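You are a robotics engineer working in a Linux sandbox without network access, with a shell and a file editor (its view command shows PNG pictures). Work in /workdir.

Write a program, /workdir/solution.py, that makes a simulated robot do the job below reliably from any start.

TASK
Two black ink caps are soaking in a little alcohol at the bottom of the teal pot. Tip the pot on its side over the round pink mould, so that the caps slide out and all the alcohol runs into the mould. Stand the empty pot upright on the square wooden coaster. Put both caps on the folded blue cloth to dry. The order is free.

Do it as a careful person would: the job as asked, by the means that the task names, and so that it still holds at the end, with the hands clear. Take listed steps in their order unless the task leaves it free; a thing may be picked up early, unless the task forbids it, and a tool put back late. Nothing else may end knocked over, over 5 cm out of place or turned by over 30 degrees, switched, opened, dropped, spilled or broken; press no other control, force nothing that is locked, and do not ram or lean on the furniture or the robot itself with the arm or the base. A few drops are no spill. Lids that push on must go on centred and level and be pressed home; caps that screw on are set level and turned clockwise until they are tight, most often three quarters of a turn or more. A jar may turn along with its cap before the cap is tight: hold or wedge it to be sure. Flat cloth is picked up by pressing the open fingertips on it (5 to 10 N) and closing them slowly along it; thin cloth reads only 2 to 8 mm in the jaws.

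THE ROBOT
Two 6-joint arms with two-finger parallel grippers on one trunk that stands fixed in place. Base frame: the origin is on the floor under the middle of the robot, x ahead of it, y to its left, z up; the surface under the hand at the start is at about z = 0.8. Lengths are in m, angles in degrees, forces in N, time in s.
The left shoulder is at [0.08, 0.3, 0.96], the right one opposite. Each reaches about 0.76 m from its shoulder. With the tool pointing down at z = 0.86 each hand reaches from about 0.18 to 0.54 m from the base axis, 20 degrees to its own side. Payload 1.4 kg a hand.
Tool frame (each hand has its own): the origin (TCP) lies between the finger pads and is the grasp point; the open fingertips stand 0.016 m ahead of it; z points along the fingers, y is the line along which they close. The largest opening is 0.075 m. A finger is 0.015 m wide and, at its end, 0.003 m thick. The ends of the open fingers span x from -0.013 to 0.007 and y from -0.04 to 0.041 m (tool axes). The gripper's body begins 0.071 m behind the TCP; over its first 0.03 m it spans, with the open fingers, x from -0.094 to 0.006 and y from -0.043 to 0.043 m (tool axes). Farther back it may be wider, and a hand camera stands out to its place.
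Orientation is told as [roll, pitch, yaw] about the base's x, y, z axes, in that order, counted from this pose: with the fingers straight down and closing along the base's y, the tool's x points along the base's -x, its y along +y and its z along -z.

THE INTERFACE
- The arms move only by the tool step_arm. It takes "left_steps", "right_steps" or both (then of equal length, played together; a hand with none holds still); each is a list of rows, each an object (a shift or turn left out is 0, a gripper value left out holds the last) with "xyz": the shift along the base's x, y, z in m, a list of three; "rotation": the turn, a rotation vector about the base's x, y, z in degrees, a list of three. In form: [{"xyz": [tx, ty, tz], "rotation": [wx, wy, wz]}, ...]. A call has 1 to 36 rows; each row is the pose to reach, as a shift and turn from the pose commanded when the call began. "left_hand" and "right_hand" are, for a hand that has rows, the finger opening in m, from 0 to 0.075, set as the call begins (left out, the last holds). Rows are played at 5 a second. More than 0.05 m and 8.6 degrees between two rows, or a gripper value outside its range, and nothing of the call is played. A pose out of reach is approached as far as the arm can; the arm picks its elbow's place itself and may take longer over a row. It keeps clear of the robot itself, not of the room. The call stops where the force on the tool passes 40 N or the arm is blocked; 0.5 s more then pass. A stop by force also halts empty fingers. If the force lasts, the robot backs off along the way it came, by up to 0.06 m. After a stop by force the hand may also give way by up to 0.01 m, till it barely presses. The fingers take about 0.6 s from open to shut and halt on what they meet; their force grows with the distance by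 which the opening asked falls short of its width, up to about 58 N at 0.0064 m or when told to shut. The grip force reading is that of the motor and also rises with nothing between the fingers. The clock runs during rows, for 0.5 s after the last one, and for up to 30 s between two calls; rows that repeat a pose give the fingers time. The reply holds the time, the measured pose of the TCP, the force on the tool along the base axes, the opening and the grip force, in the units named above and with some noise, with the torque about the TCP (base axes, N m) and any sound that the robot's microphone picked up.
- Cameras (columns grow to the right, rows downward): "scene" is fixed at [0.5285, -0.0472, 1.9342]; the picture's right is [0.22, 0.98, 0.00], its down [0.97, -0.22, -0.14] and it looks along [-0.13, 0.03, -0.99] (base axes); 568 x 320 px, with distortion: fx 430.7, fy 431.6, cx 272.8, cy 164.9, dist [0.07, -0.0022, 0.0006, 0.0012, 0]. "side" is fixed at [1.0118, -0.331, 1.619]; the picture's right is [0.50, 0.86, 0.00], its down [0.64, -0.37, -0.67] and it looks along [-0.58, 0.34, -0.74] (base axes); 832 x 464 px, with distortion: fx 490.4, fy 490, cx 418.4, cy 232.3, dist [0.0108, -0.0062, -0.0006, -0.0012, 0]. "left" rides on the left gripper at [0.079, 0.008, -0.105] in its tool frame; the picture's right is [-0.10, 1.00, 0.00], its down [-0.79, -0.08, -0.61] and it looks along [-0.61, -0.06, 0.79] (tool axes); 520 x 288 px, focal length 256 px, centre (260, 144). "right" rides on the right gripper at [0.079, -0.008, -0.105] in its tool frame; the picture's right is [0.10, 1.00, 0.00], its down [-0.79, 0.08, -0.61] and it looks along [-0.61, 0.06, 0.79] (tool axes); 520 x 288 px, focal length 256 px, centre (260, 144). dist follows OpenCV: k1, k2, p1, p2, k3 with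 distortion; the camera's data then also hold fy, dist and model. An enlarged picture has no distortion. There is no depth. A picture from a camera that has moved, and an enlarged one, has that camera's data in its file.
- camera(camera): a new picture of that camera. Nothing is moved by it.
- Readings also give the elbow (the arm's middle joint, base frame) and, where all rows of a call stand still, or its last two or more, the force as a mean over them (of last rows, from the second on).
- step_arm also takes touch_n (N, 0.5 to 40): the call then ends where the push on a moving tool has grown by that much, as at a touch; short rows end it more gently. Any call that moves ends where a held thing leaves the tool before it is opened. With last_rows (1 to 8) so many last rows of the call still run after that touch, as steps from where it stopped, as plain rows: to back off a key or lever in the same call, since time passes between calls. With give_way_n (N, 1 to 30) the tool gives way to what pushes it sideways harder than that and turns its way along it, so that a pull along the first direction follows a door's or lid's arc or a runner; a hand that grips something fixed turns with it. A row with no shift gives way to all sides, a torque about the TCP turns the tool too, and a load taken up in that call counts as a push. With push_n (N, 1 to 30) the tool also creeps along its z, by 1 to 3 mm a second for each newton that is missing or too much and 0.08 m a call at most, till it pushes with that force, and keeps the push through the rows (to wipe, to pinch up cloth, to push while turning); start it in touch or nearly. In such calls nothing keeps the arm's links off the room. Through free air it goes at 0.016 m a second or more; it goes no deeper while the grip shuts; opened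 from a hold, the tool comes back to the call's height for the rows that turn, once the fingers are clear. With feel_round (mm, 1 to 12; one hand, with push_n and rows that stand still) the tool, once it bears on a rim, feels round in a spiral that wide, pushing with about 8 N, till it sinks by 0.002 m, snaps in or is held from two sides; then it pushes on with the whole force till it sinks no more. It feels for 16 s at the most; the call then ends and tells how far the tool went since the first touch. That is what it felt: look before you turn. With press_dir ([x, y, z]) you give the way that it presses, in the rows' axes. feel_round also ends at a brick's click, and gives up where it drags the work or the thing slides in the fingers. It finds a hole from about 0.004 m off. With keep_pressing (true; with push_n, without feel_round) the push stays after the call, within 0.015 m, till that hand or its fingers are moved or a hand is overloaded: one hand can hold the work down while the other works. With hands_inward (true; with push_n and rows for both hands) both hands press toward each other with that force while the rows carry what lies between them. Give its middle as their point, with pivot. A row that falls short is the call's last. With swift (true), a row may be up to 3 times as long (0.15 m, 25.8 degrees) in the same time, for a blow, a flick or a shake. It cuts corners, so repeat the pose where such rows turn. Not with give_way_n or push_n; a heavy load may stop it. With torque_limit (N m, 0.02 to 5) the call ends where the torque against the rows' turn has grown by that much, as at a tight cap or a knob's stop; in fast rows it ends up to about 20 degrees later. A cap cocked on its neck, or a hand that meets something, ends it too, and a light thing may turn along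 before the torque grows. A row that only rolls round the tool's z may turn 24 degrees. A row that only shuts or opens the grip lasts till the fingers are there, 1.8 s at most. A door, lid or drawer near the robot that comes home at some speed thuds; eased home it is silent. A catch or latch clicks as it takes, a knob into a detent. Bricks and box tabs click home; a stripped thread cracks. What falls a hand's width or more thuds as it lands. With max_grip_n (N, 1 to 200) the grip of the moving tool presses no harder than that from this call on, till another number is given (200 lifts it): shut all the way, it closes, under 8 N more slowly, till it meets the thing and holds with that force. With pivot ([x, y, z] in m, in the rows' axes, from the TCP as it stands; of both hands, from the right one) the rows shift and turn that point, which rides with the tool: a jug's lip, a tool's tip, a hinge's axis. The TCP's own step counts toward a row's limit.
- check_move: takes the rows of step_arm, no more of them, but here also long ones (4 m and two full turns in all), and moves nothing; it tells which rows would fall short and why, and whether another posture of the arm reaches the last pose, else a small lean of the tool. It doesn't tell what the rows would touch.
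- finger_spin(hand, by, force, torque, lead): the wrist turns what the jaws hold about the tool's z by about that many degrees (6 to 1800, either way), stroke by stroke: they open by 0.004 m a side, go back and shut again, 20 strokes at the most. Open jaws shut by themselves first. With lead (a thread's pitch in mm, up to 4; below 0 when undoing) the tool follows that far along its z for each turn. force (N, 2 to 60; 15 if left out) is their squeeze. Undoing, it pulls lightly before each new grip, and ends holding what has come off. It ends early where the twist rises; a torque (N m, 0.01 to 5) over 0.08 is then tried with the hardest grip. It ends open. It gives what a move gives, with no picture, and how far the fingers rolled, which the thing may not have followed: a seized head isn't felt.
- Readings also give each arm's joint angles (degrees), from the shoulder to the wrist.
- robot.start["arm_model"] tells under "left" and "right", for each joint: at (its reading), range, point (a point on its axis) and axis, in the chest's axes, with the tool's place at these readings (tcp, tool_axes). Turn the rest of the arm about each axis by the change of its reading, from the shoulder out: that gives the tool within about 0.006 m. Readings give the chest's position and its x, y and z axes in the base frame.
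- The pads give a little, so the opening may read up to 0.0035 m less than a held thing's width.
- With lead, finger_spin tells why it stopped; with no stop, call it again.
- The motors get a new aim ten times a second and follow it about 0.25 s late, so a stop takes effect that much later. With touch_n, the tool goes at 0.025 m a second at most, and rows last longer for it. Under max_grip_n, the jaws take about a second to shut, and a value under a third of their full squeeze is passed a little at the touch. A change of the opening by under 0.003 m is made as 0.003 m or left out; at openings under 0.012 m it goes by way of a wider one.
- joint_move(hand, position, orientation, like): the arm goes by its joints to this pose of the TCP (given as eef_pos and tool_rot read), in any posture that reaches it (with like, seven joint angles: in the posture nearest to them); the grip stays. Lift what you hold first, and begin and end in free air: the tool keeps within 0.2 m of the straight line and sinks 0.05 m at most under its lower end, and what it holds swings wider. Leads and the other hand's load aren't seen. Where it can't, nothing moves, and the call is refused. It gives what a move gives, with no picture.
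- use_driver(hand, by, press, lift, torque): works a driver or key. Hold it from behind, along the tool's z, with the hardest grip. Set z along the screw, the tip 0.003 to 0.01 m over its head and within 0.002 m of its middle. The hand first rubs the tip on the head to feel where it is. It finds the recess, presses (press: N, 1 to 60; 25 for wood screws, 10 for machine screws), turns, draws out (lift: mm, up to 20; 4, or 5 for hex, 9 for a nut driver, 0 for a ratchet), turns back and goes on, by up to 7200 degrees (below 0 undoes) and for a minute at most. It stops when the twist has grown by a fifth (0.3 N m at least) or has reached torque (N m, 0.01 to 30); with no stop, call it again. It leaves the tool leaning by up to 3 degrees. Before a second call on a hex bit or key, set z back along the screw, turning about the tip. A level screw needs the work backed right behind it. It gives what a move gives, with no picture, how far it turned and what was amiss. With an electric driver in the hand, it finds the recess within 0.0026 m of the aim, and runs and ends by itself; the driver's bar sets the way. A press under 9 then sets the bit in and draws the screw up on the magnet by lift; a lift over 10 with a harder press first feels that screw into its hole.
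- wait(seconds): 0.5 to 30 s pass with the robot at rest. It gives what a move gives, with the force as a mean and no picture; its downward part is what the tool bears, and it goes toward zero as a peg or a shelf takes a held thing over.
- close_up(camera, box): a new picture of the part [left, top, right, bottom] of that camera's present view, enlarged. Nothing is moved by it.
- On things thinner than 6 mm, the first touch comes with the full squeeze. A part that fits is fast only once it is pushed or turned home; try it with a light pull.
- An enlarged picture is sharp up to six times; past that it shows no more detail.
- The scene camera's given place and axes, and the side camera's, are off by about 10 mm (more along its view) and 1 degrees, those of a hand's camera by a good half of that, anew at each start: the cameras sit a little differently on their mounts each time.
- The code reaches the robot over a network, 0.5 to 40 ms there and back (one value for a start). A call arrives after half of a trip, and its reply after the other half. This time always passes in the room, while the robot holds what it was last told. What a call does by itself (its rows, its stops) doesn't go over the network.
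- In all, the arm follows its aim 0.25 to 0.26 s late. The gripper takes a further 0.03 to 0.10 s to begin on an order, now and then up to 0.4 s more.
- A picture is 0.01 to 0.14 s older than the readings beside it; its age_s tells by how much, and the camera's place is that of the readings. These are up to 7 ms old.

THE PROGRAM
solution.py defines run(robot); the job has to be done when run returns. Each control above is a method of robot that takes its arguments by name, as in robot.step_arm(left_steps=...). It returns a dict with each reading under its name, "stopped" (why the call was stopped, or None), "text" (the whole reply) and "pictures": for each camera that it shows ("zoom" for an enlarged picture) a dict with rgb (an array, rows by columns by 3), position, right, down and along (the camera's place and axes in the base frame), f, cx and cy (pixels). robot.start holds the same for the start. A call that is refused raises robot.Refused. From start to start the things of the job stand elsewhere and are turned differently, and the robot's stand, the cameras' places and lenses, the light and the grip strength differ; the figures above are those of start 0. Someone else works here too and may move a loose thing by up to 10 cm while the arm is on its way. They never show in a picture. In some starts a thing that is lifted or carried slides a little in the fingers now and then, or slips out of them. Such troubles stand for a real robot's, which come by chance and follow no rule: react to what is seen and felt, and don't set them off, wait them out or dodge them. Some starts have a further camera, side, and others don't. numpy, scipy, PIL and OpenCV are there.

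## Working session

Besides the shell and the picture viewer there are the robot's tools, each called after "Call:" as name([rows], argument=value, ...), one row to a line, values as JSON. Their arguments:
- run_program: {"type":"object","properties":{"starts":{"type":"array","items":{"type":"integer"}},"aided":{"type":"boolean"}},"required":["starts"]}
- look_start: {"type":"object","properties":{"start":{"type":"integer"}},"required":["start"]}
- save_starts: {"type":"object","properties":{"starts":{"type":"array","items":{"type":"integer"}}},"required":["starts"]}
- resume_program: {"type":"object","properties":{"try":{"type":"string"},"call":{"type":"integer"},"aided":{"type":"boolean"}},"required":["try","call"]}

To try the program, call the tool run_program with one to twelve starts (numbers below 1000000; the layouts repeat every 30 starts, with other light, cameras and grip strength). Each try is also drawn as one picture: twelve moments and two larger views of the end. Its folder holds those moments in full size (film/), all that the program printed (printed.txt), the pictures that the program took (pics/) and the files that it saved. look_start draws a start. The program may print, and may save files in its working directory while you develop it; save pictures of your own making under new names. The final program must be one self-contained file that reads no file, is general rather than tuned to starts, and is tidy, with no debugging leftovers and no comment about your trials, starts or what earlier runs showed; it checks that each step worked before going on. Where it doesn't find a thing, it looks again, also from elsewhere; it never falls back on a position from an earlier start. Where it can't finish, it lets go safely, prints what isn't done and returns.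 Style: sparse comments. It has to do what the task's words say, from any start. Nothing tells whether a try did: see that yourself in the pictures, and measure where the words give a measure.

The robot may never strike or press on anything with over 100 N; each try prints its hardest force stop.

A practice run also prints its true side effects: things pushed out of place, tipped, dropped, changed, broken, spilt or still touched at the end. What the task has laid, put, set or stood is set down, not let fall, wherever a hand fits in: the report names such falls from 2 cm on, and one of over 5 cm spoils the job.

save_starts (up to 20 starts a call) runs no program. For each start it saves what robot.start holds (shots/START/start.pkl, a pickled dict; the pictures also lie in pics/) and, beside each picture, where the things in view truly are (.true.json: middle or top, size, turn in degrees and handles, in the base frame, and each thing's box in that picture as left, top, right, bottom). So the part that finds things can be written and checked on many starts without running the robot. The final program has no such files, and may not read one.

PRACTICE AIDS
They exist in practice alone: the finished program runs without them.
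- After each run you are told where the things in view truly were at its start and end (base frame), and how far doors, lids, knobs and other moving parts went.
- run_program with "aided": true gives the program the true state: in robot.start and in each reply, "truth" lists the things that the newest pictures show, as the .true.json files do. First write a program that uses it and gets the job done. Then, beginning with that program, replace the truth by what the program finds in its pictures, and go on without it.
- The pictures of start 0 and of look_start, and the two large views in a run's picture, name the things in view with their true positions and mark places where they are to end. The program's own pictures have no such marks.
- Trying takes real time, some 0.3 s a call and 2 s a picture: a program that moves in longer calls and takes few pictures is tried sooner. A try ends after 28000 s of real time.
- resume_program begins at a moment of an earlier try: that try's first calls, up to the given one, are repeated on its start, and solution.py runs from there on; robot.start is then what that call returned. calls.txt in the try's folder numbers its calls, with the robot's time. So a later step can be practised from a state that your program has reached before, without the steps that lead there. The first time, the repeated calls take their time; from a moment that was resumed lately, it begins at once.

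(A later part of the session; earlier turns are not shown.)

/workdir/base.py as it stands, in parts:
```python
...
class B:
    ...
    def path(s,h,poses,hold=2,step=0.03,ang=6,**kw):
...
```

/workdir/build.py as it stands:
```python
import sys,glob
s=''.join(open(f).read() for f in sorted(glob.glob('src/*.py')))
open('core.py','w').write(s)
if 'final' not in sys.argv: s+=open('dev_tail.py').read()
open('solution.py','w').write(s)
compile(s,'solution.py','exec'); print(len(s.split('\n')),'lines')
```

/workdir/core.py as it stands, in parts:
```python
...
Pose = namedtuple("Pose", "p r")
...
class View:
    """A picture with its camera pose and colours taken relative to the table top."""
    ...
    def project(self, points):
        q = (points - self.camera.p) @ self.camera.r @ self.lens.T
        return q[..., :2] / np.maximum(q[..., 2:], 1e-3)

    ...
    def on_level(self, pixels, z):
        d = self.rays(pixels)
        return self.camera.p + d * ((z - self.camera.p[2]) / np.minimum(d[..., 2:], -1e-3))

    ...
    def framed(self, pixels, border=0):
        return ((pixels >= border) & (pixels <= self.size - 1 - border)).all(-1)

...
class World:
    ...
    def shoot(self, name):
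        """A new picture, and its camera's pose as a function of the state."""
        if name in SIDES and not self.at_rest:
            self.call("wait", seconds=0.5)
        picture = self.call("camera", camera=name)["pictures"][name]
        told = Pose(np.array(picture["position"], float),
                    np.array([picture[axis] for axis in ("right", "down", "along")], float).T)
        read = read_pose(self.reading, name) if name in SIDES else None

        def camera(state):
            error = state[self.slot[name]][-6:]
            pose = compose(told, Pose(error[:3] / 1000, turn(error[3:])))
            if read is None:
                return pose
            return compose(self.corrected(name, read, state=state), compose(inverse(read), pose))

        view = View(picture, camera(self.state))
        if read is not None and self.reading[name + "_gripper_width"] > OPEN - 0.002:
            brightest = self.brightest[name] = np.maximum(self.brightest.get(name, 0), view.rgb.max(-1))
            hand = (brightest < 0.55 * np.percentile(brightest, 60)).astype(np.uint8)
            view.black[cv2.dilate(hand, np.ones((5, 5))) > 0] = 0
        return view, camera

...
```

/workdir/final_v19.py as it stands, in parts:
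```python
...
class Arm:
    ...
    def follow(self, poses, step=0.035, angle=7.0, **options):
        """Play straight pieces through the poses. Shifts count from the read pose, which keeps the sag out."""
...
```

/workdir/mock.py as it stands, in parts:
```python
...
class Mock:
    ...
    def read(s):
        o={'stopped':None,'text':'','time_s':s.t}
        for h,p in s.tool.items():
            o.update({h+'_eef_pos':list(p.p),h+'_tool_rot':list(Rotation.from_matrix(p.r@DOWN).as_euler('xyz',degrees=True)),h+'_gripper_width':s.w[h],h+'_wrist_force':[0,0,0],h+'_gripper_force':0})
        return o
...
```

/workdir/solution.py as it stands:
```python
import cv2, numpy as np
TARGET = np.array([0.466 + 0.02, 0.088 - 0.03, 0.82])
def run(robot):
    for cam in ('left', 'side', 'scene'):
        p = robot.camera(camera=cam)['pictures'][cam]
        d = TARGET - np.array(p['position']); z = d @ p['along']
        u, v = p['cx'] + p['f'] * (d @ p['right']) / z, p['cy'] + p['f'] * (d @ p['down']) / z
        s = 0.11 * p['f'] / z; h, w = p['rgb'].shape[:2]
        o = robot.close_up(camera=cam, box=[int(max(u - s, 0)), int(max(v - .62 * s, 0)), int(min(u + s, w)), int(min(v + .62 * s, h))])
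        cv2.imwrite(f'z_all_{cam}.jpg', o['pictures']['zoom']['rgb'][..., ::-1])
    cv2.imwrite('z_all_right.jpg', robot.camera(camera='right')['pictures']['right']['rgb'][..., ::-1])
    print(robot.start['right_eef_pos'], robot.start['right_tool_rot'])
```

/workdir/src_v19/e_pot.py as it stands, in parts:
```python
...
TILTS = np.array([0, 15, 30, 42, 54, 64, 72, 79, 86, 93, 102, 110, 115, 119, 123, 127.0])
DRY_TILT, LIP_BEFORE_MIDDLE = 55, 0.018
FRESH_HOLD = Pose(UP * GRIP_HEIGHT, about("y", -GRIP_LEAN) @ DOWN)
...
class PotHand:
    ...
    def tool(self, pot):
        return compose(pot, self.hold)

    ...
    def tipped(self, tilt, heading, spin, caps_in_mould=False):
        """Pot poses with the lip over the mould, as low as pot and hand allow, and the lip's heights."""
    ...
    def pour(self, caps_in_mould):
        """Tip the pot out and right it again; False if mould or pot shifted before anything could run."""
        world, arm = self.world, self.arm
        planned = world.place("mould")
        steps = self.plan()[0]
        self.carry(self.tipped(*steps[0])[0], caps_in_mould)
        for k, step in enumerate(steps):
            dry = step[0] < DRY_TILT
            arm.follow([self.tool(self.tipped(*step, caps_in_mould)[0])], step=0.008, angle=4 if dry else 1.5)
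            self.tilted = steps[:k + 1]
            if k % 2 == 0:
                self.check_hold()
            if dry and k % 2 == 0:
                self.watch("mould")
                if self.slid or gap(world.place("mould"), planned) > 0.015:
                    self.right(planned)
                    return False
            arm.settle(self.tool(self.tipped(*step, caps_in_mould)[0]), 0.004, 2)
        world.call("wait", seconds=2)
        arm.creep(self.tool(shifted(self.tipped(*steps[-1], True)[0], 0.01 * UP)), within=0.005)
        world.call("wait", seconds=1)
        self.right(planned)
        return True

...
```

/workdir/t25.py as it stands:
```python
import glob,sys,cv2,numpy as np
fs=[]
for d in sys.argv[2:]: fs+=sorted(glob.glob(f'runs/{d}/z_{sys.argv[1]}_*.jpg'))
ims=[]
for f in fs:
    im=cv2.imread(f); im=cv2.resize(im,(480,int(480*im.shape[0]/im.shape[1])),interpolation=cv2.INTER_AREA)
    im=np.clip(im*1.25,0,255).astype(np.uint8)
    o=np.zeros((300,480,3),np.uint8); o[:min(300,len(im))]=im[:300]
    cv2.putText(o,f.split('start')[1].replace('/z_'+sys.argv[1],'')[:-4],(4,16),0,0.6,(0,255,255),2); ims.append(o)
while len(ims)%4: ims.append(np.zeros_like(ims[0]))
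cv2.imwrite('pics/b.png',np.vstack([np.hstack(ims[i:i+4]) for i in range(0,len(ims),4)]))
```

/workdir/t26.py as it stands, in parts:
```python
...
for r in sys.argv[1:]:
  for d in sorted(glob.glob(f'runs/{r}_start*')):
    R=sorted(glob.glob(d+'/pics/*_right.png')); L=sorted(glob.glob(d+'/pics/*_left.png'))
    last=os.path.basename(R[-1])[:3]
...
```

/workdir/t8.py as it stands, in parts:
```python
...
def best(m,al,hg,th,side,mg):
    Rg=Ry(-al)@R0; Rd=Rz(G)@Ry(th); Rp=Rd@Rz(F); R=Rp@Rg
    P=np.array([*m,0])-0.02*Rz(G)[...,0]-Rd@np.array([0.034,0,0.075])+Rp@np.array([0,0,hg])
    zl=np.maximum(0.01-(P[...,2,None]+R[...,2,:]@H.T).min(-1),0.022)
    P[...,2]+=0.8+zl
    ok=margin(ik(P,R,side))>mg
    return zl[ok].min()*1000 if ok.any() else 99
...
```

Call:
resume_program(try="024_start120", call=116, aided=true)

```text
start 120: the program ran to its end; ended at 161 s after 7 calls; force stops 0; side effects: tool pot tipped; tool pot is still touched; picture: runs/028_start120/film.png
truly, at the start (base frame, m): tool pot middle [0.53, -0.05, 0.837], turned -90.0 degrees; coaster mould middle [0.466, 0.088, 0.807], turned -92.0 degrees; wooden coaster middle [0.565, -0.3, 0.806], turned 6.0 degrees; ink bottle cap middle [0.53, -0.063, 0.821], turned -90.0 degrees; folded cleaning cloth middle [0.468, 0.376, 0.81], turned -128.0 degrees; ink bottle cap middle [0.665, -0.346, 0.873], turned -86.0 degrees; white ink bottle middle [0.665, -0.346, 0.843], turned -86.0 degrees; mixing cup middle [0.665, 0.37, 0.833], turned -94.0 degrees; ink bottle cap middle [0.661, -0.401, 0.873], turned -71.0 degrees; teal ink bottle middle [0.661, -0.401, 0.843], turned -71.0 degrees; ink bottle cap middle [0.661, -0.458, 0.873], turned -70.0 degrees; blue ink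 bottle middle [0.661, -0.458, 0.843], turned -70.0 degrees; mixing cup middle [0.675, 0.455, 0.833], turned -108.0 degrees; ink bottle cap middle [0.663, -0.519, 0.873], turned -89.0 degrees; purple ink bottle middle [0.663, -0.519, 0.843], turned -89.0 degrees; red ink bottle middle [0.747, -0.373, 0.843], turned -89.0 degrees
truly, at the end (base frame, m): tool pot middle [0.502, 0.053, 0.863], turned 58.0 degrees; coaster mould middle [0.466, 0.088, 0.807], turned -92.0 degrees; wooden coaster middle [0.565, -0.3, 0.806], turned 6.0 degrees; folded cleaning cloth middle [0.468, 0.376, 0.81], turned -128.0 degrees; cup turner middle [0.799, 0.133, 0.869], turned -90.0 degrees; turner arm middle [0.8, 0.045, 0.896], turned 90.0 degrees; drive socket middle [0.8, 0.203, 0.896], turned to 0.0 degrees (shut 0.0, open 360.0); black tumbler middle [0.8, -0.065, 0.895], turned 90.0 degrees; mixing cup middle [0.665, 0.37, 0.833], turned -94.0 degrees; turner switch middle [0.8, 0.254, 0.941], turned to -12.0 degrees (shut -12.0, open 12.0); parchment sheet middle [0.815, -0.111, 0.801], its own corners [[0.652, 0.072, 0.8], [0.674, -0.312, 0.805], [0.979, -0.294, 0.805], [0.956, 0.09, 0.8]], 100% lying open; mixing cup middle [0.675, 0.455, 0.833], turned -108.0 degrees
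truly, parts that move: drive socket turns from 0 (shut) to 360 (open) degrees: 0 at the start, 0 to 0 on the way, 0 at the end; turner switch turns from -12 (shut) to 12 (open) degrees: -12 at the start, -12 to -12 on the way, -12 at the end
[0.4855, 0.0695, 0.8663] [-29.2, 37.1, 117.8]
```

```bash
cd /workdir && cp final_v19.py solution.py && python3 t25.py all 025_start120 026_start120 027_start120 028_start120
```

```text
(no output)
```

View /workdir/pics/b.png

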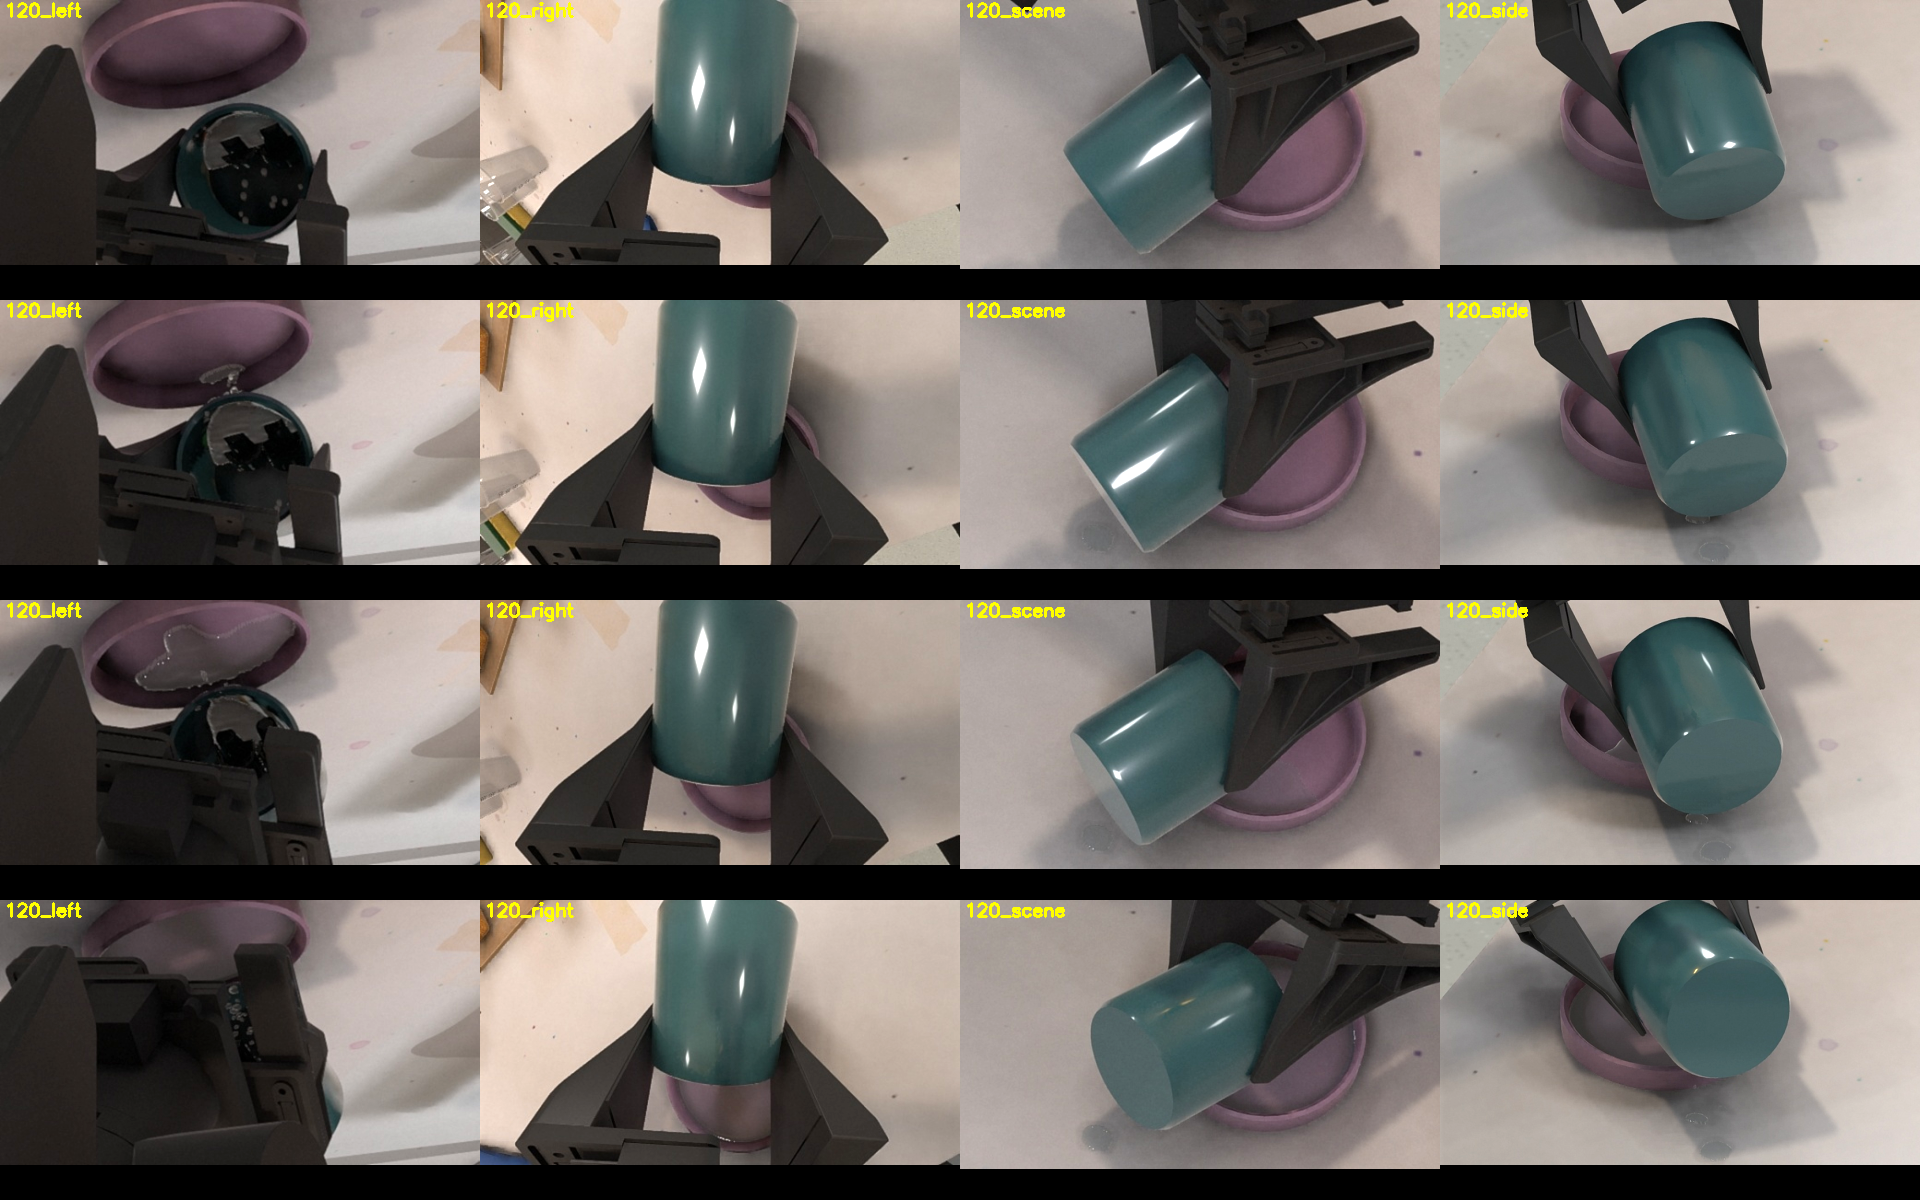

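```bash
cd /workdir && diff -rq src src_v19; python3 - <<'E'
p='src/e_pot.py'; s=open(p).read()
old=s[s.index("        for k, step in enumerate(steps):\n            dry"):s.index("            self.tilted = steps[:k + 1]")]
new='''        for k, step in enumerate(steps):
            # No halt while the alcohol runs: a slow trickle can creep back along the pot's wall.
            if FLOW_TILTS[0] < step[0] < FLOW_TILTS[1]:
                continue
            dry = step[0] < DRY_TILT
            way = [self.tool(self.tipped(*s, caps_in_mould)[0]) for s in steps[len(self.tilted):k + 1]]
            arm.follow(way, step=0.008, angle=4 if step[0] < CAPS_TILT else 1.5)
'''
s=s.replace(old,new)
s=s.replace("DRY_TILT, LIP_BEFORE_MIDDLE = 55, 0.018","DRY_TILT, FLOW_TILTS, CAPS_TILT, LIP_BEFORE_MIDDLE = 55, (65, 90), 95, 0.018")
open(p,'w').write(s)
E
python3 build.py final && diff solution.py final_v19.py; grep -n "tilted" solution.py; sed -n '/def recover/,/def next_step/p' solution.py
```

```text
1433 lines
819c819
< DRY_TILT, FLOW_TILTS, CAPS_TILT, LIP_BEFORE_MIDDLE = 55, (65, 90), 95, 0.018
---
> DRY_TILT, LIP_BEFORE_MIDDLE = 55, 0.018
946,948d945
<             # No halt while the alcohol runs: a slow trickle can creep back along the pot's wall.
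<             if FLOW_TILTS[0] < step[0] < FLOW_TILTS[1]:
<                 continue
950,951c947
<             way = [self.tool(self.tipped(*s, caps_in_mould)[0]) for s in steps[len(self.tilted):k + 1]]
<             arm.follow(way, step=0.008, angle=4 if step[0] < CAPS_TILT else 1.5)
---
>             arm.follow([self.tool(self.tipped(*step, caps_in_mould)[0])], step=0.008, angle=4 if dry else 1.5)
829:        self.hold, self.tilted = FRESH_HOLD, []
950:            way = [self.tool(self.tipped(*s, caps_in_mould)[0]) for s in steps[len(self.tilted):k + 1]]
952:            self.tilted = steps[:k + 1]
970:        while len(self.tilted):
971:            steps, self.tilted = self.tilted[:-4:-1], self.tilted[:-3]
993:        self.hold, self.tilted = FRESH_HOLD, []
    def recover(self):
        """After a setback: keep hold of the pot, and get any other hand out of the way."""
        if self.active is None:
            return
        arm, hand = self.arms[self.active], self.pot_hands[self.active]
        self.world.call("wait", seconds=1)
        if self.holder and arm.holding:
            return hand.right(self.world.place("mould"))
        self.holder, self.lost_at = None, [arm.pose.p[:2]]
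        low = lowest(arm.pose) < CRUISE / 2
        if not arm.holding:
            arm.held_width = None
        if "pot" in self.world.lifted or (low and arm.pose.r[2, 2] > -0.55):
            hand.let_go()
        elif low:
            self.cap_hand.let_go()
        arm.fingers(OPEN)
        arm.park()
        self.overview()

    def next_step(self):
```

```bash
cd /workdir && python3 - <<'E'
p='src/e_pot.py'; s=open(p).read()
old=s[s.index("        for k, step in enumerate(steps):\n            # No halt"):s.index("            self.tilted = steps[:k + 1]")]
new='''        # No halt while the alcohol runs: a slow trickle can creep back along the pot's wall.
        halts = np.flatnonzero((TILTS < FLOW_TILTS[0]) | (TILTS > FLOW_TILTS[1]))
        for last, k in zip(np.r_[-1, halts], halts):
            step, dry = steps[k], TILTS[k] < DRY_TILT
            way = [self.tool(self.tipped(*between_halts, caps_in_mould)[0]) for between_halts in steps[last + 1:k + 1]]
            arm.follow(way, step=0.008, angle=4 if TILTS[k] < CAPS_TILT else 1.5)
'''.replace('between_halts','stage')
s=s.replace(old,new)
open(p,'w').write(s)
E
python3 build.py final && sed -n 938,968p solution.py && cp solution.py final_v20.py
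```

```text
1432 lines

    def pour(self, caps_in_mould):
        """Tip the pot out and right it again; False if mould or pot shifted before anything could run."""
        world, arm = self.world, self.arm
        planned = world.place("mould")
        steps = self.plan()[0]
        self.carry(self.tipped(*steps[0])[0], caps_in_mould)
        # No halt while the alcohol runs: a slow trickle can creep back along the pot's wall.
        halts = np.flatnonzero((TILTS < FLOW_TILTS[0]) | (TILTS > FLOW_TILTS[1]))
        for last, k in zip(np.r_[-1, halts], halts):
            step, dry = steps[k], TILTS[k] < DRY_TILT
            way = [self.tool(self.tipped(*stage, caps_in_mould)[0]) for stage in steps[last + 1:k + 1]]
            arm.follow(way, step=0.008, angle=4 if TILTS[k] < CAPS_TILT else 1.5)
            self.tilted = steps[:k + 1]
            if k % 2 == 0:
                self.check_hold()
            if dry and k % 2 == 0:
                self.watch("mould")
                if self.slid or gap(world.place("mould"), planned) > 0.015:
                    self.right(planned)
                    return False
            arm.settle(self.tool(self.tipped(*step, caps_in_mould)[0]), 0.004, 2)
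        world.call("wait", seconds=2)
        arm.creep(self.tool(shifted(self.tipped(*steps[-1], True)[0], 0.01 * UP)), within=0.005)
        world.call("wait", seconds=1)
        self.right(planned)
        return True

    def right(self, around):
        """Go back through the tilts, clear of caps that stand in the mould."""
        offset = np.r_[around - self.world.place("mould"), 0.008]
```

Call:
run_program(starts=[113,117,120,122,123,125])

```text
start 113: the program ran to its end; ended at 416 s after 254 calls; force stops 0; side effects: none; picture: runs/029_start113/film.png
truly, at the start (base frame, m): tool pot middle [0.53, -0.1, 0.837], turned -90.0 degrees; coaster mould middle [0.425, 0.021, 0.807], turned -168.0 degrees; wooden coaster middle [0.501, -0.282, 0.806], turned -137.0 degrees; ink bottle cap middle [0.53, -0.113, 0.821], turned -90.0 degrees; folded cleaning cloth middle [0.48, 0.259, 0.81], turned 81.0 degrees; ink bottle cap middle [0.53, -0.087, 0.821], turned -90.0 degrees; mixing cup middle [0.665, 0.32, 0.833], turned -94.0 degrees; ink bottle cap middle [0.665, -0.396, 0.873], turned -86.0 degrees; white ink bottle middle [0.665, -0.396, 0.843], turned -86.0 degrees; mixing cup middle [0.675, 0.405, 0.833], turned -108.0 degrees; ink bottle cap middle [0.661, -0.451, 0.873], turned -71.0 degrees; teal ink bottle middle [0.661, -0.451, 0.843], turned -71.0 degrees; ink bottle cap middle [0.661, -0.508, 0.873], turned -70.0 degrees; blue ink bottle middle [0.661, -0.508, 0.843], turned -70.0 degrees; red ink bottle middle [0.747, -0.423, 0.843], turned -89.0 degrees; ink bottle cap middle [0.663, -0.569, 0.873], turned -89.0 degrees
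truly, at the end (base frame, m): tool pot middle [0.504, -0.281, 0.849], turned -112.0 degrees; coaster mould middle [0.425, 0.022, 0.807], turned -168.0 degrees; wooden coaster middle [0.501, -0.282, 0.806], turned -137.0 degrees; ink bottle cap middle [0.47, 0.227, 0.829], turned 169.0 degrees; folded cleaning cloth middle [0.48, 0.259, 0.81], turned 81.0 degrees; ink bottle cap middle [0.477, 0.284, 0.829], turned -76.0 degrees; ink bottle cap middle [0.661, -0.451, 0.873], turned -71.0 degrees; ink bottle cap middle [0.661, -0.508, 0.873], turned -70.0 degrees; ink bottle cap middle [0.665, -0.396, 0.873], turned -86.0 degrees; teal ink bottle middle [0.661, -0.451, 0.843], turned -71.0 degrees; blue ink bottle middle [0.661, -0.508, 0.843], turned -70.0 degrees; ink bottle cap middle [0.663, -0.569, 0.873], turned -89.0 degrees; white ink bottle middle [0.665, -0.396, 0.843], turned -86.0 degrees; mixing cup middle [0.675, 0.405, 0.833], turned -108.0 degrees; purple ink bottle middle [0.663, -0.569, 0.843], turned -89.0 degrees; ink bottle cap middle [0.662, -0.626, 0.873], turned -106.0 degrees
truly, parts that move: drive socket turns from 0 (shut) to 360 (open) degrees: 0 at the start, 0 to 0 on the way, 0 at the end; turner switch turns from -12 (shut) to 12 (open) degrees: -12 at the start, -12 to -12 on the way, -12 at the end
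Done.

start 117: the program ran to its end; ended at 413 s after 255 calls; force stops 0; side effects: none; picture: runs/029_start117/film.png
truly, at the start (base frame, m): tool pot middle [0.43, -0.05, 0.837], turned -90.0 degrees; coaster mould middle [0.479, 0.091, 0.807], turned -176.0 degrees; wooden coaster middle [0.456, -0.195, 0.806], turned 23.0 degrees; ink bottle cap middle [0.43, -0.063, 0.821], turned -90.0 degrees; folded cleaning cloth middle [0.417, 0.284, 0.81], turned -177.0 degrees; ink bottle cap middle [0.43, -0.037, 0.821], turned -90.0 degrees; ink bottle cap middle [0.565, -0.346, 0.873], turned -86.0 degrees; white ink bottle middle [0.565, -0.346, 0.843], turned -86.0 degrees; mixing cup middle [0.565, 0.37, 0.833], turned -94.0 degrees; ink bottle cap middle [0.561, -0.401, 0.873], turned -71.0 degrees; teal ink bottle middle [0.561, -0.401, 0.843], turned -71.0 degrees; ink bottle cap middle [0.561, -0.458, 0.873], turned -70.0 degrees; blue ink bottle middle [0.561, -0.458, 0.843], turned -70.0 degrees; mixing cup middle [0.575, 0.455, 0.833], turned -108.0 degrees; red ink bottle middle [0.647, -0.373, 0.843], turned -89.0 degrees; ink bottle cap middle [0.563, -0.519, 0.873], turned -89.0 degrees
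truly, at the end (base frame, m): tool pot middle [0.459, -0.194, 0.849], turned -110.0 degrees; coaster mould middle [0.479, 0.091, 0.807], turned -176.0 degrees; wooden coaster middle [0.456, -0.195, 0.806], turned 23.0 degrees; ink bottle cap middle [0.426, 0.247, 0.829], turned -103.0 degrees; folded cleaning cloth middle [0.417, 0.284, 0.81], turned -177.0 degrees; ink bottle cap middle [0.411, 0.307, 0.829], turned -85.0 degrees; ink bottle cap middle [0.561, -0.458, 0.873], turned -70.0 degrees; mixing cup middle [0.565, 0.37, 0.833], turned -94.0 degrees; ink bottle cap middle [0.561, -0.401, 0.873], turned -71.0 degrees; mixing cup middle [0.575, 0.455, 0.833], turned -108.0 degrees; ink bottle cap middle [0.563, -0.519, 0.873], turned -89.0 degrees; blue ink bottle middle [0.561, -0.458, 0.843], turned -70.0 degrees; teal ink bottle middle [0.561, -0.401, 0.843], turned -71.0 degrees; ink bottle cap middle [0.565, -0.346, 0.873], turned -86.0 degrees; ink bottle cap middle [0.562, -0.576, 0.873], turned -106.0 degrees; purple ink bottle middle [0.563, -0.519, 0.843], turned -89.0 degrees
truly, parts that move: drive socket turns from 0 (shut) to 360 (open) degrees: 0 at the start, 0 to 0 on the way, 0 at the end; turner switch turns from -12 (shut) to 12 (open) degrees: -12 at the start, -12 to -12 on the way, -12 at the end
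Done.

start 120: the program ran to its end; ended at 423 s after 265 calls; force stops 0; side effects: none; picture: runs/029_start120/film.png
truly, at the start (base frame, m): tool pot middle [0.53, -0.05, 0.837], turned -90.0 degrees; coaster mould middle [0.466, 0.088, 0.807], turned -92.0 degrees; wooden coaster middle [0.565, -0.3, 0.806], turned 6.0 degrees; ink bottle cap middle [0.53, -0.063, 0.821], turned -90.0 degrees; folded cleaning cloth middle [0.468, 0.376, 0.81], turned -128.0 degrees; ink bottle cap middle [0.665, -0.346, 0.873], turned -86.0 degrees; white ink bottle middle [0.665, -0.346, 0.843], turned -86.0 degrees; mixing cup middle [0.665, 0.37, 0.833], turned -94.0 degrees; ink bottle cap middle [0.661, -0.401, 0.873], turned -71.0 degrees; teal ink bottle middle [0.661, -0.401, 0.843], turned -71.0 degrees; ink bottle cap middle [0.661, -0.458, 0.873], turned -70.0 degrees; blue ink bottle middle [0.661, -0.458, 0.843], turned -70.0 degrees; mixing cup middle [0.675, 0.455, 0.833], turned -108.0 degrees; ink bottle cap middle [0.663, -0.519, 0.873], turned -89.0 degrees; purple ink bottle middle [0.663, -0.519, 0.843], turned -89.0 degrees; red ink bottle middle [0.747, -0.373, 0.843], turned -89.0 degrees
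truly, at the end (base frame, m): tool pot middle [0.566, -0.295, 0.849], turned -118.0 degrees; coaster mould middle [0.466, 0.088, 0.807], turned -92.0 degrees; wooden coaster middle [0.565, -0.3, 0.806], turned 6.0 degrees; ink bottle cap middle [0.467, 0.341, 0.829], turned 178.0 degrees; folded cleaning cloth middle [0.468, 0.376, 0.81], turned -128.0 degrees; ink bottle cap middle [0.476, 0.391, 0.829], turned 113.0 degrees; ink bottle cap middle [0.661, -0.458, 0.873], turned -70.0 degrees; ink bottle cap middle [0.661, -0.401, 0.873], turned -71.0 degrees; ink bottle cap middle [0.663, -0.519, 0.873], turned -89.0 degrees; mixing cup middle [0.665, 0.37, 0.833], turned -94.0 degrees; blue ink bottle middle [0.661, -0.458, 0.843], turned -70.0 degrees; mixing cup middle [0.675, 0.455, 0.833], turned -108.0 degrees; teal ink bottle middle [0.661, -0.401, 0.843], turned -71.0 degrees; ink bottle cap middle [0.665, -0.346, 0.873], turned -86.0 degrees; ink bottle cap middle [0.662, -0.576, 0.873], turned -106.0 degrees; purple ink bottle middle [0.663, -0.519, 0.843], turned -89.0 degrees
truly, parts that move: drive socket turns from 0 (shut) to 360 (open) degrees: 0 at the start, 0 to 0 on the way, 0 at the end; turner switch turns from -12 (shut) to 12 (open) degrees: -12 at the start, -12 to -12 on the way, -12 at the end
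Done.

start 122: the program ran to its end; ended at 402 s after 252 calls; force stops 0; side effects: none; picture: runs/029_start122/film.png
truly, at the start (base frame, m): tool pot middle [0.48, -0.05, 0.837], turned -90.0 degrees; coaster mould middle [0.403, 0.089, 0.807], turned -5.0 degrees; wooden coaster middle [0.483, -0.204, 0.806], turned -1.0 degrees; folded cleaning cloth middle [0.407, 0.316, 0.81], turned -1.0 degrees; ink bottle cap middle [0.48, -0.037, 0.821], turned -90.0 degrees; ink bottle cap middle [0.615, -0.346, 0.873], turned -86.0 degrees; white ink bottle middle [0.615, -0.346, 0.843], turned -86.0 degrees; mixing cup middle [0.615, 0.37, 0.833], turned -94.0 degrees; ink bottle cap middle [0.611, -0.401, 0.873], turned -71.0 degrees; teal ink bottle middle [0.611, -0.401, 0.843], turned -71.0 degrees; ink bottle cap middle [0.611, -0.458, 0.873], turned -70.0 degrees; blue ink bottle middle [0.611, -0.458, 0.843], turned -70.0 degrees; mixing cup middle [0.625, 0.455, 0.833], turned -108.0 degrees; ink bottle cap middle [0.613, -0.519, 0.873], turned -89.0 degrees; purple ink bottle middle [0.613, -0.519, 0.843], turned -89.0 degrees; red ink bottle middle [0.697, -0.373, 0.843], turned -89.0 degrees
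truly, at the end (base frame, m): tool pot middle [0.49, -0.2, 0.849], turned -109.0 degrees; coaster mould middle [0.402, 0.09, 0.807], turned -5.0 degrees; wooden coaster middle [0.483, -0.204, 0.806], turned -1.0 degrees; ink bottle cap middle [0.404, 0.337, 0.829], turned 162.0 degrees; folded cleaning cloth middle [0.406, 0.316, 0.81], turned -1.0 degrees; ink bottle cap middle [0.406, 0.282, 0.829], turned 32.0 degrees; ink bottle cap middle [0.611, -0.458, 0.873], turned -70.0 degrees; ink bottle cap middle [0.611, -0.401, 0.873], turned -71.0 degrees; ink bottle cap middle [0.613, -0.519, 0.873], turned -89.0 degrees; blue ink bottle middle [0.611, -0.458, 0.843], turned -70.0 degrees; ink bottle cap middle [0.615, -0.346, 0.873], turned -86.0 degrees; teal ink bottle middle [0.611, -0.401, 0.843], turned -71.0 degrees; ink bottle cap middle [0.612, -0.576, 0.873], turned -106.0 degrees; purple ink bottle middle [0.613, -0.519, 0.843], turned -89.0 degrees; white ink bottle middle [0.615, -0.346, 0.843], turned -86.0 degrees; mixing cup middle [0.625, 0.455, 0.833], turned -108.0 degrees
truly, parts that move: drive socket turns from 0 (shut) to 360 (open) degrees: 0 at the start, 0 to 0 on the way, 0 at the end; turner switch turns from -12 (shut) to 12 (open) degrees: -12 at the start, -12 to -12 on the way, -12 at the end
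Done.

start 123: the program ran to its end; ended at 409 s after 254 calls; force stops 0; side effects: none; picture: runs/029_start123/film.png
truly, at the start (base frame, m): tool pot middle [0.53, -0.1, 0.837], turned -90.0 degrees; coaster mould middle [0.46, 0.006, 0.807], turned -3.0 degrees; wooden coaster middle [0.475, -0.245, 0.806], turned 103.0 degrees; ink bottle cap middle [0.53, -0.113, 0.821], turned -90.0 degrees; folded cleaning cloth middle [0.477, 0.246, 0.81], turned 14.0 degrees; ink bottle cap middle [0.53, -0.087, 0.821], turned -90.0 degrees; mixing cup middle [0.665, 0.32, 0.833], turned -94.0 degrees; ink bottle cap middle [0.665, -0.396, 0.873], turned -86.0 degrees; white ink bottle middle [0.665, -0.396, 0.843], turned -86.0 degrees; ink bottle cap middle [0.661, -0.451, 0.873], turned -71.0 degrees; mixing cup middle [0.675, 0.405, 0.833], turned -108.0 degrees; teal ink bottle middle [0.661, -0.451, 0.843], turned -71.0 degrees; ink bottle cap middle [0.661, -0.508, 0.873], turned -70.0 degrees; blue ink bottle middle [0.661, -0.508, 0.843], turned -70.0 degrees; red ink bottle middle [0.747, -0.423, 0.843], turned -89.0 degrees; ink bottle cap middle [0.663, -0.569, 0.873], turned -89.0 degrees
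truly, at the end (base frame, m): tool pot middle [0.479, -0.242, 0.849], turned -122.0 degrees; coaster mould middle [0.46, 0.005, 0.807], turned -3.0 degrees; wooden coaster middle [0.475, -0.245, 0.806], turned 103.0 degrees; ink bottle cap middle [0.467, 0.266, 0.829], turned 73.0 degrees; folded cleaning cloth middle [0.477, 0.246, 0.81], turned 14.0 degrees; ink bottle cap middle [0.489, 0.22, 0.829], turned 90.0 degrees; ink bottle cap middle [0.661, -0.451, 0.873], turned -71.0 degrees; ink bottle cap middle [0.661, -0.508, 0.873], turned -70.0 degrees; ink bottle cap middle [0.665, -0.396, 0.873], turned -86.0 degrees; teal ink bottle middle [0.661, -0.451, 0.843], turned -71.0 degrees; blue ink bottle middle [0.661, -0.508, 0.843], turned -70.0 degrees; white ink bottle middle [0.665, -0.396, 0.843], turned -86.0 degrees; ink bottle cap middle [0.663, -0.569, 0.873], turned -89.0 degrees; purple ink bottle middle [0.663, -0.569, 0.843], turned -89.0 degrees; mixing cup middle [0.675, 0.405, 0.833], turned -108.0 degrees; ink bottle cap middle [0.662, -0.626, 0.873], turned -106.0 degrees
truly, parts that move: drive socket turns from 0 (shut) to 360 (open) degrees: 0 at the start, 0 to 0 on the way, 0 at the end; turner switch turns from -12 (shut) to 12 (open) degrees: -12 at the start, -12 to -12 on the way, -12 at the end
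Done.

start 125: the program ran to its end; ended at 422 s after 256 calls; force stops 0; side effects: none; picture: runs/029_start125/film.png
truly, at the start (base frame, m): tool pot middle [0.48, -0.1, 0.837], turned -90.0 degrees; coaster mould middle [0.48, 0.012, 0.807], turned 105.0 degrees; wooden coaster middle [0.415, -0.238, 0.806], turned -13.0 degrees; folded cleaning cloth middle [0.381, 0.33, 0.81], turned 95.0 degrees; mixing cup middle [0.615, 0.32, 0.833], turned -94.0 degrees; ink bottle cap middle [0.615, -0.396, 0.873], turned -86.0 degrees; white ink bottle middle [0.615, -0.396, 0.843], turned -86.0 degrees; mixing cup middle [0.625, 0.405, 0.833], turned -108.0 degrees; ink bottle cap middle [0.611, -0.451, 0.873], turned -71.0 degrees; teal ink bottle middle [0.611, -0.451, 0.843], turned -71.0 degrees; ink bottle cap middle [0.611, -0.508, 0.873], turned -70.0 degrees; blue ink bottle middle [0.611, -0.508, 0.843], turned -70.0 degrees; red ink bottle middle [0.697, -0.423, 0.843], turned -89.0 degrees; ink bottle cap middle [0.613, -0.569, 0.873], turned -89.0 degrees; ink bottle cap middle [0.696, -0.479, 0.873], turned -69.0 degrees; sponge middle [0.62, 0.56, 0.816]
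truly, at the end (base frame, m): tool pot middle [0.418, -0.238, 0.849], turned -74.0 degrees; coaster mould middle [0.479, 0.013, 0.807], turned 105.0 degrees; wooden coaster middle [0.415, -0.238, 0.806], turned -13.0 degrees; ink bottle cap middle [0.378, 0.294, 0.829], turned -136.0 degrees; folded cleaning cloth middle [0.381, 0.33, 0.81], turned 95.0 degrees; ink bottle cap middle [0.379, 0.356, 0.829], turned 59.0 degrees; ink bottle cap middle [0.611, -0.451, 0.873], turned -71.0 degrees; ink bottle cap middle [0.611, -0.508, 0.873], turned -70.0 degrees; ink bottle cap middle [0.615, -0.396, 0.873], turned -86.0 degrees; teal ink bottle middle [0.611, -0.451, 0.843], turned -71.0 degrees; blue ink bottle middle [0.611, -0.508, 0.843], turned -70.0 degrees; white ink bottle middle [0.615, -0.396, 0.843], turned -86.0 degrees; ink bottle cap middle [0.613, -0.569, 0.873], turned -89.0 degrees; purple ink bottle middle [0.613, -0.569, 0.843], turned -89.0 degrees; mixing cup middle [0.625, 0.405, 0.833], turned -108.0 degrees; ink bottle cap middle [0.612, -0.626, 0.873], turned -106.0 degrees
truly, parts that move: drive socket turns from 0 (shut) to 360 (open) degrees: 0 at the start, 0 to 0 on the way, 0 at the end; turner switch turns from -12 (shut) to 12 (open) degrees: -12 at the start, -12 to -12 on the way, -12 at the end
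Done.
```

```bash
cd /workdir && cat > t27.py <<'E'
# t27.py RUN... : per try, the two top views after the pour that together show most of the table round the mould
import glob,json,sys,cv2,numpy as np,os,itertools
from core import *
def load(f):
    j=json.load(open(f[:-4]+'.json')); j['rgb']=cv2.imread(f)[...,::-1].copy()
    return View(j,Pose(np.array(j['position']),np.array([j['right'],j['down'],j['along']]).T))
n=236; g=np.linspace(.125,-.125,n); X,Y=np.meshgrid(g,g,indexing='ij'); ring=(np.hypot(X,Y)>.058)&(np.hypot(X,Y)<.12)
def rect(v,c):
    P=np.stack([c[0]+X,c[1]+Y,np.full_like(X,0.8)],-1)
    px=v.project(P.reshape(-1,3)).reshape(n,n,2).astype(np.float32)
    return cv2.remap(v.rgb,px[...,0],px[...,1],cv2.INTER_CUBIC),v.framed(px.reshape(-1,2)).reshape(n,n)
ims=[]
for r in sys.argv[1:]:
  for d in sorted(glob.glob(f'runs/{r}_start*')):
    R=sorted(glob.glob(d+'/pics/*_right.png')); L=sorted(glob.glob(d+'/pics/*_left.png'))
    last=os.path.basename(R[-1])[:3]; best=[]
    for f in [f for f in L if os.path.basename(f)[:3]>last]:
        v=load(f)
        m=cv2.morphologyEx((v.colour['pink']>0).astype(np.uint8),cv2.MORPH_OPEN,np.ones((3,3)))
        k,lab,st,c=cv2.connectedComponentsWithStats(m)
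        if k<2: continue
        i=1+st[1:,4].argmax()
        if st[i,4]<1500: continue
        x,y,w,h=st[i,:4]
        im,ins=rect(v,v.on_level(np.array([[x+w/2,y+h/2]]),0.81)[0]); ok=ins&(im.max(-1)>75)
        best.append((im,ok,min(1,w*h/7000)))
    pair=max(itertools.combinations(best,2),key=lambda p:(np.maximum(p[0][1]*p[0][2],p[1][1]*p[1][2])*ring).sum()+.2*((p[0][1]*p[0][2]+p[1][1]*p[1][2])*ring).sum())
    for im,ok,_ in pair:
        im=np.clip((im*(185/np.median(im[ok&ring]))-185)*1.5+185,0,255).astype(np.uint8)
        cv2.putText(im,d.split('start')[1],(4,16),0,0.55,(255,0,0),2); ims.append(im)
while len(ims)%8: ims.append(np.zeros_like(ims[0]))
cv2.imwrite('pics/b.png',np.vstack([np.hstack(ims[i:i+8]) for i in range(0,len(ims),8)])[...,::-1])
E
python3 t27.py 029
```

```text
(no output)
```

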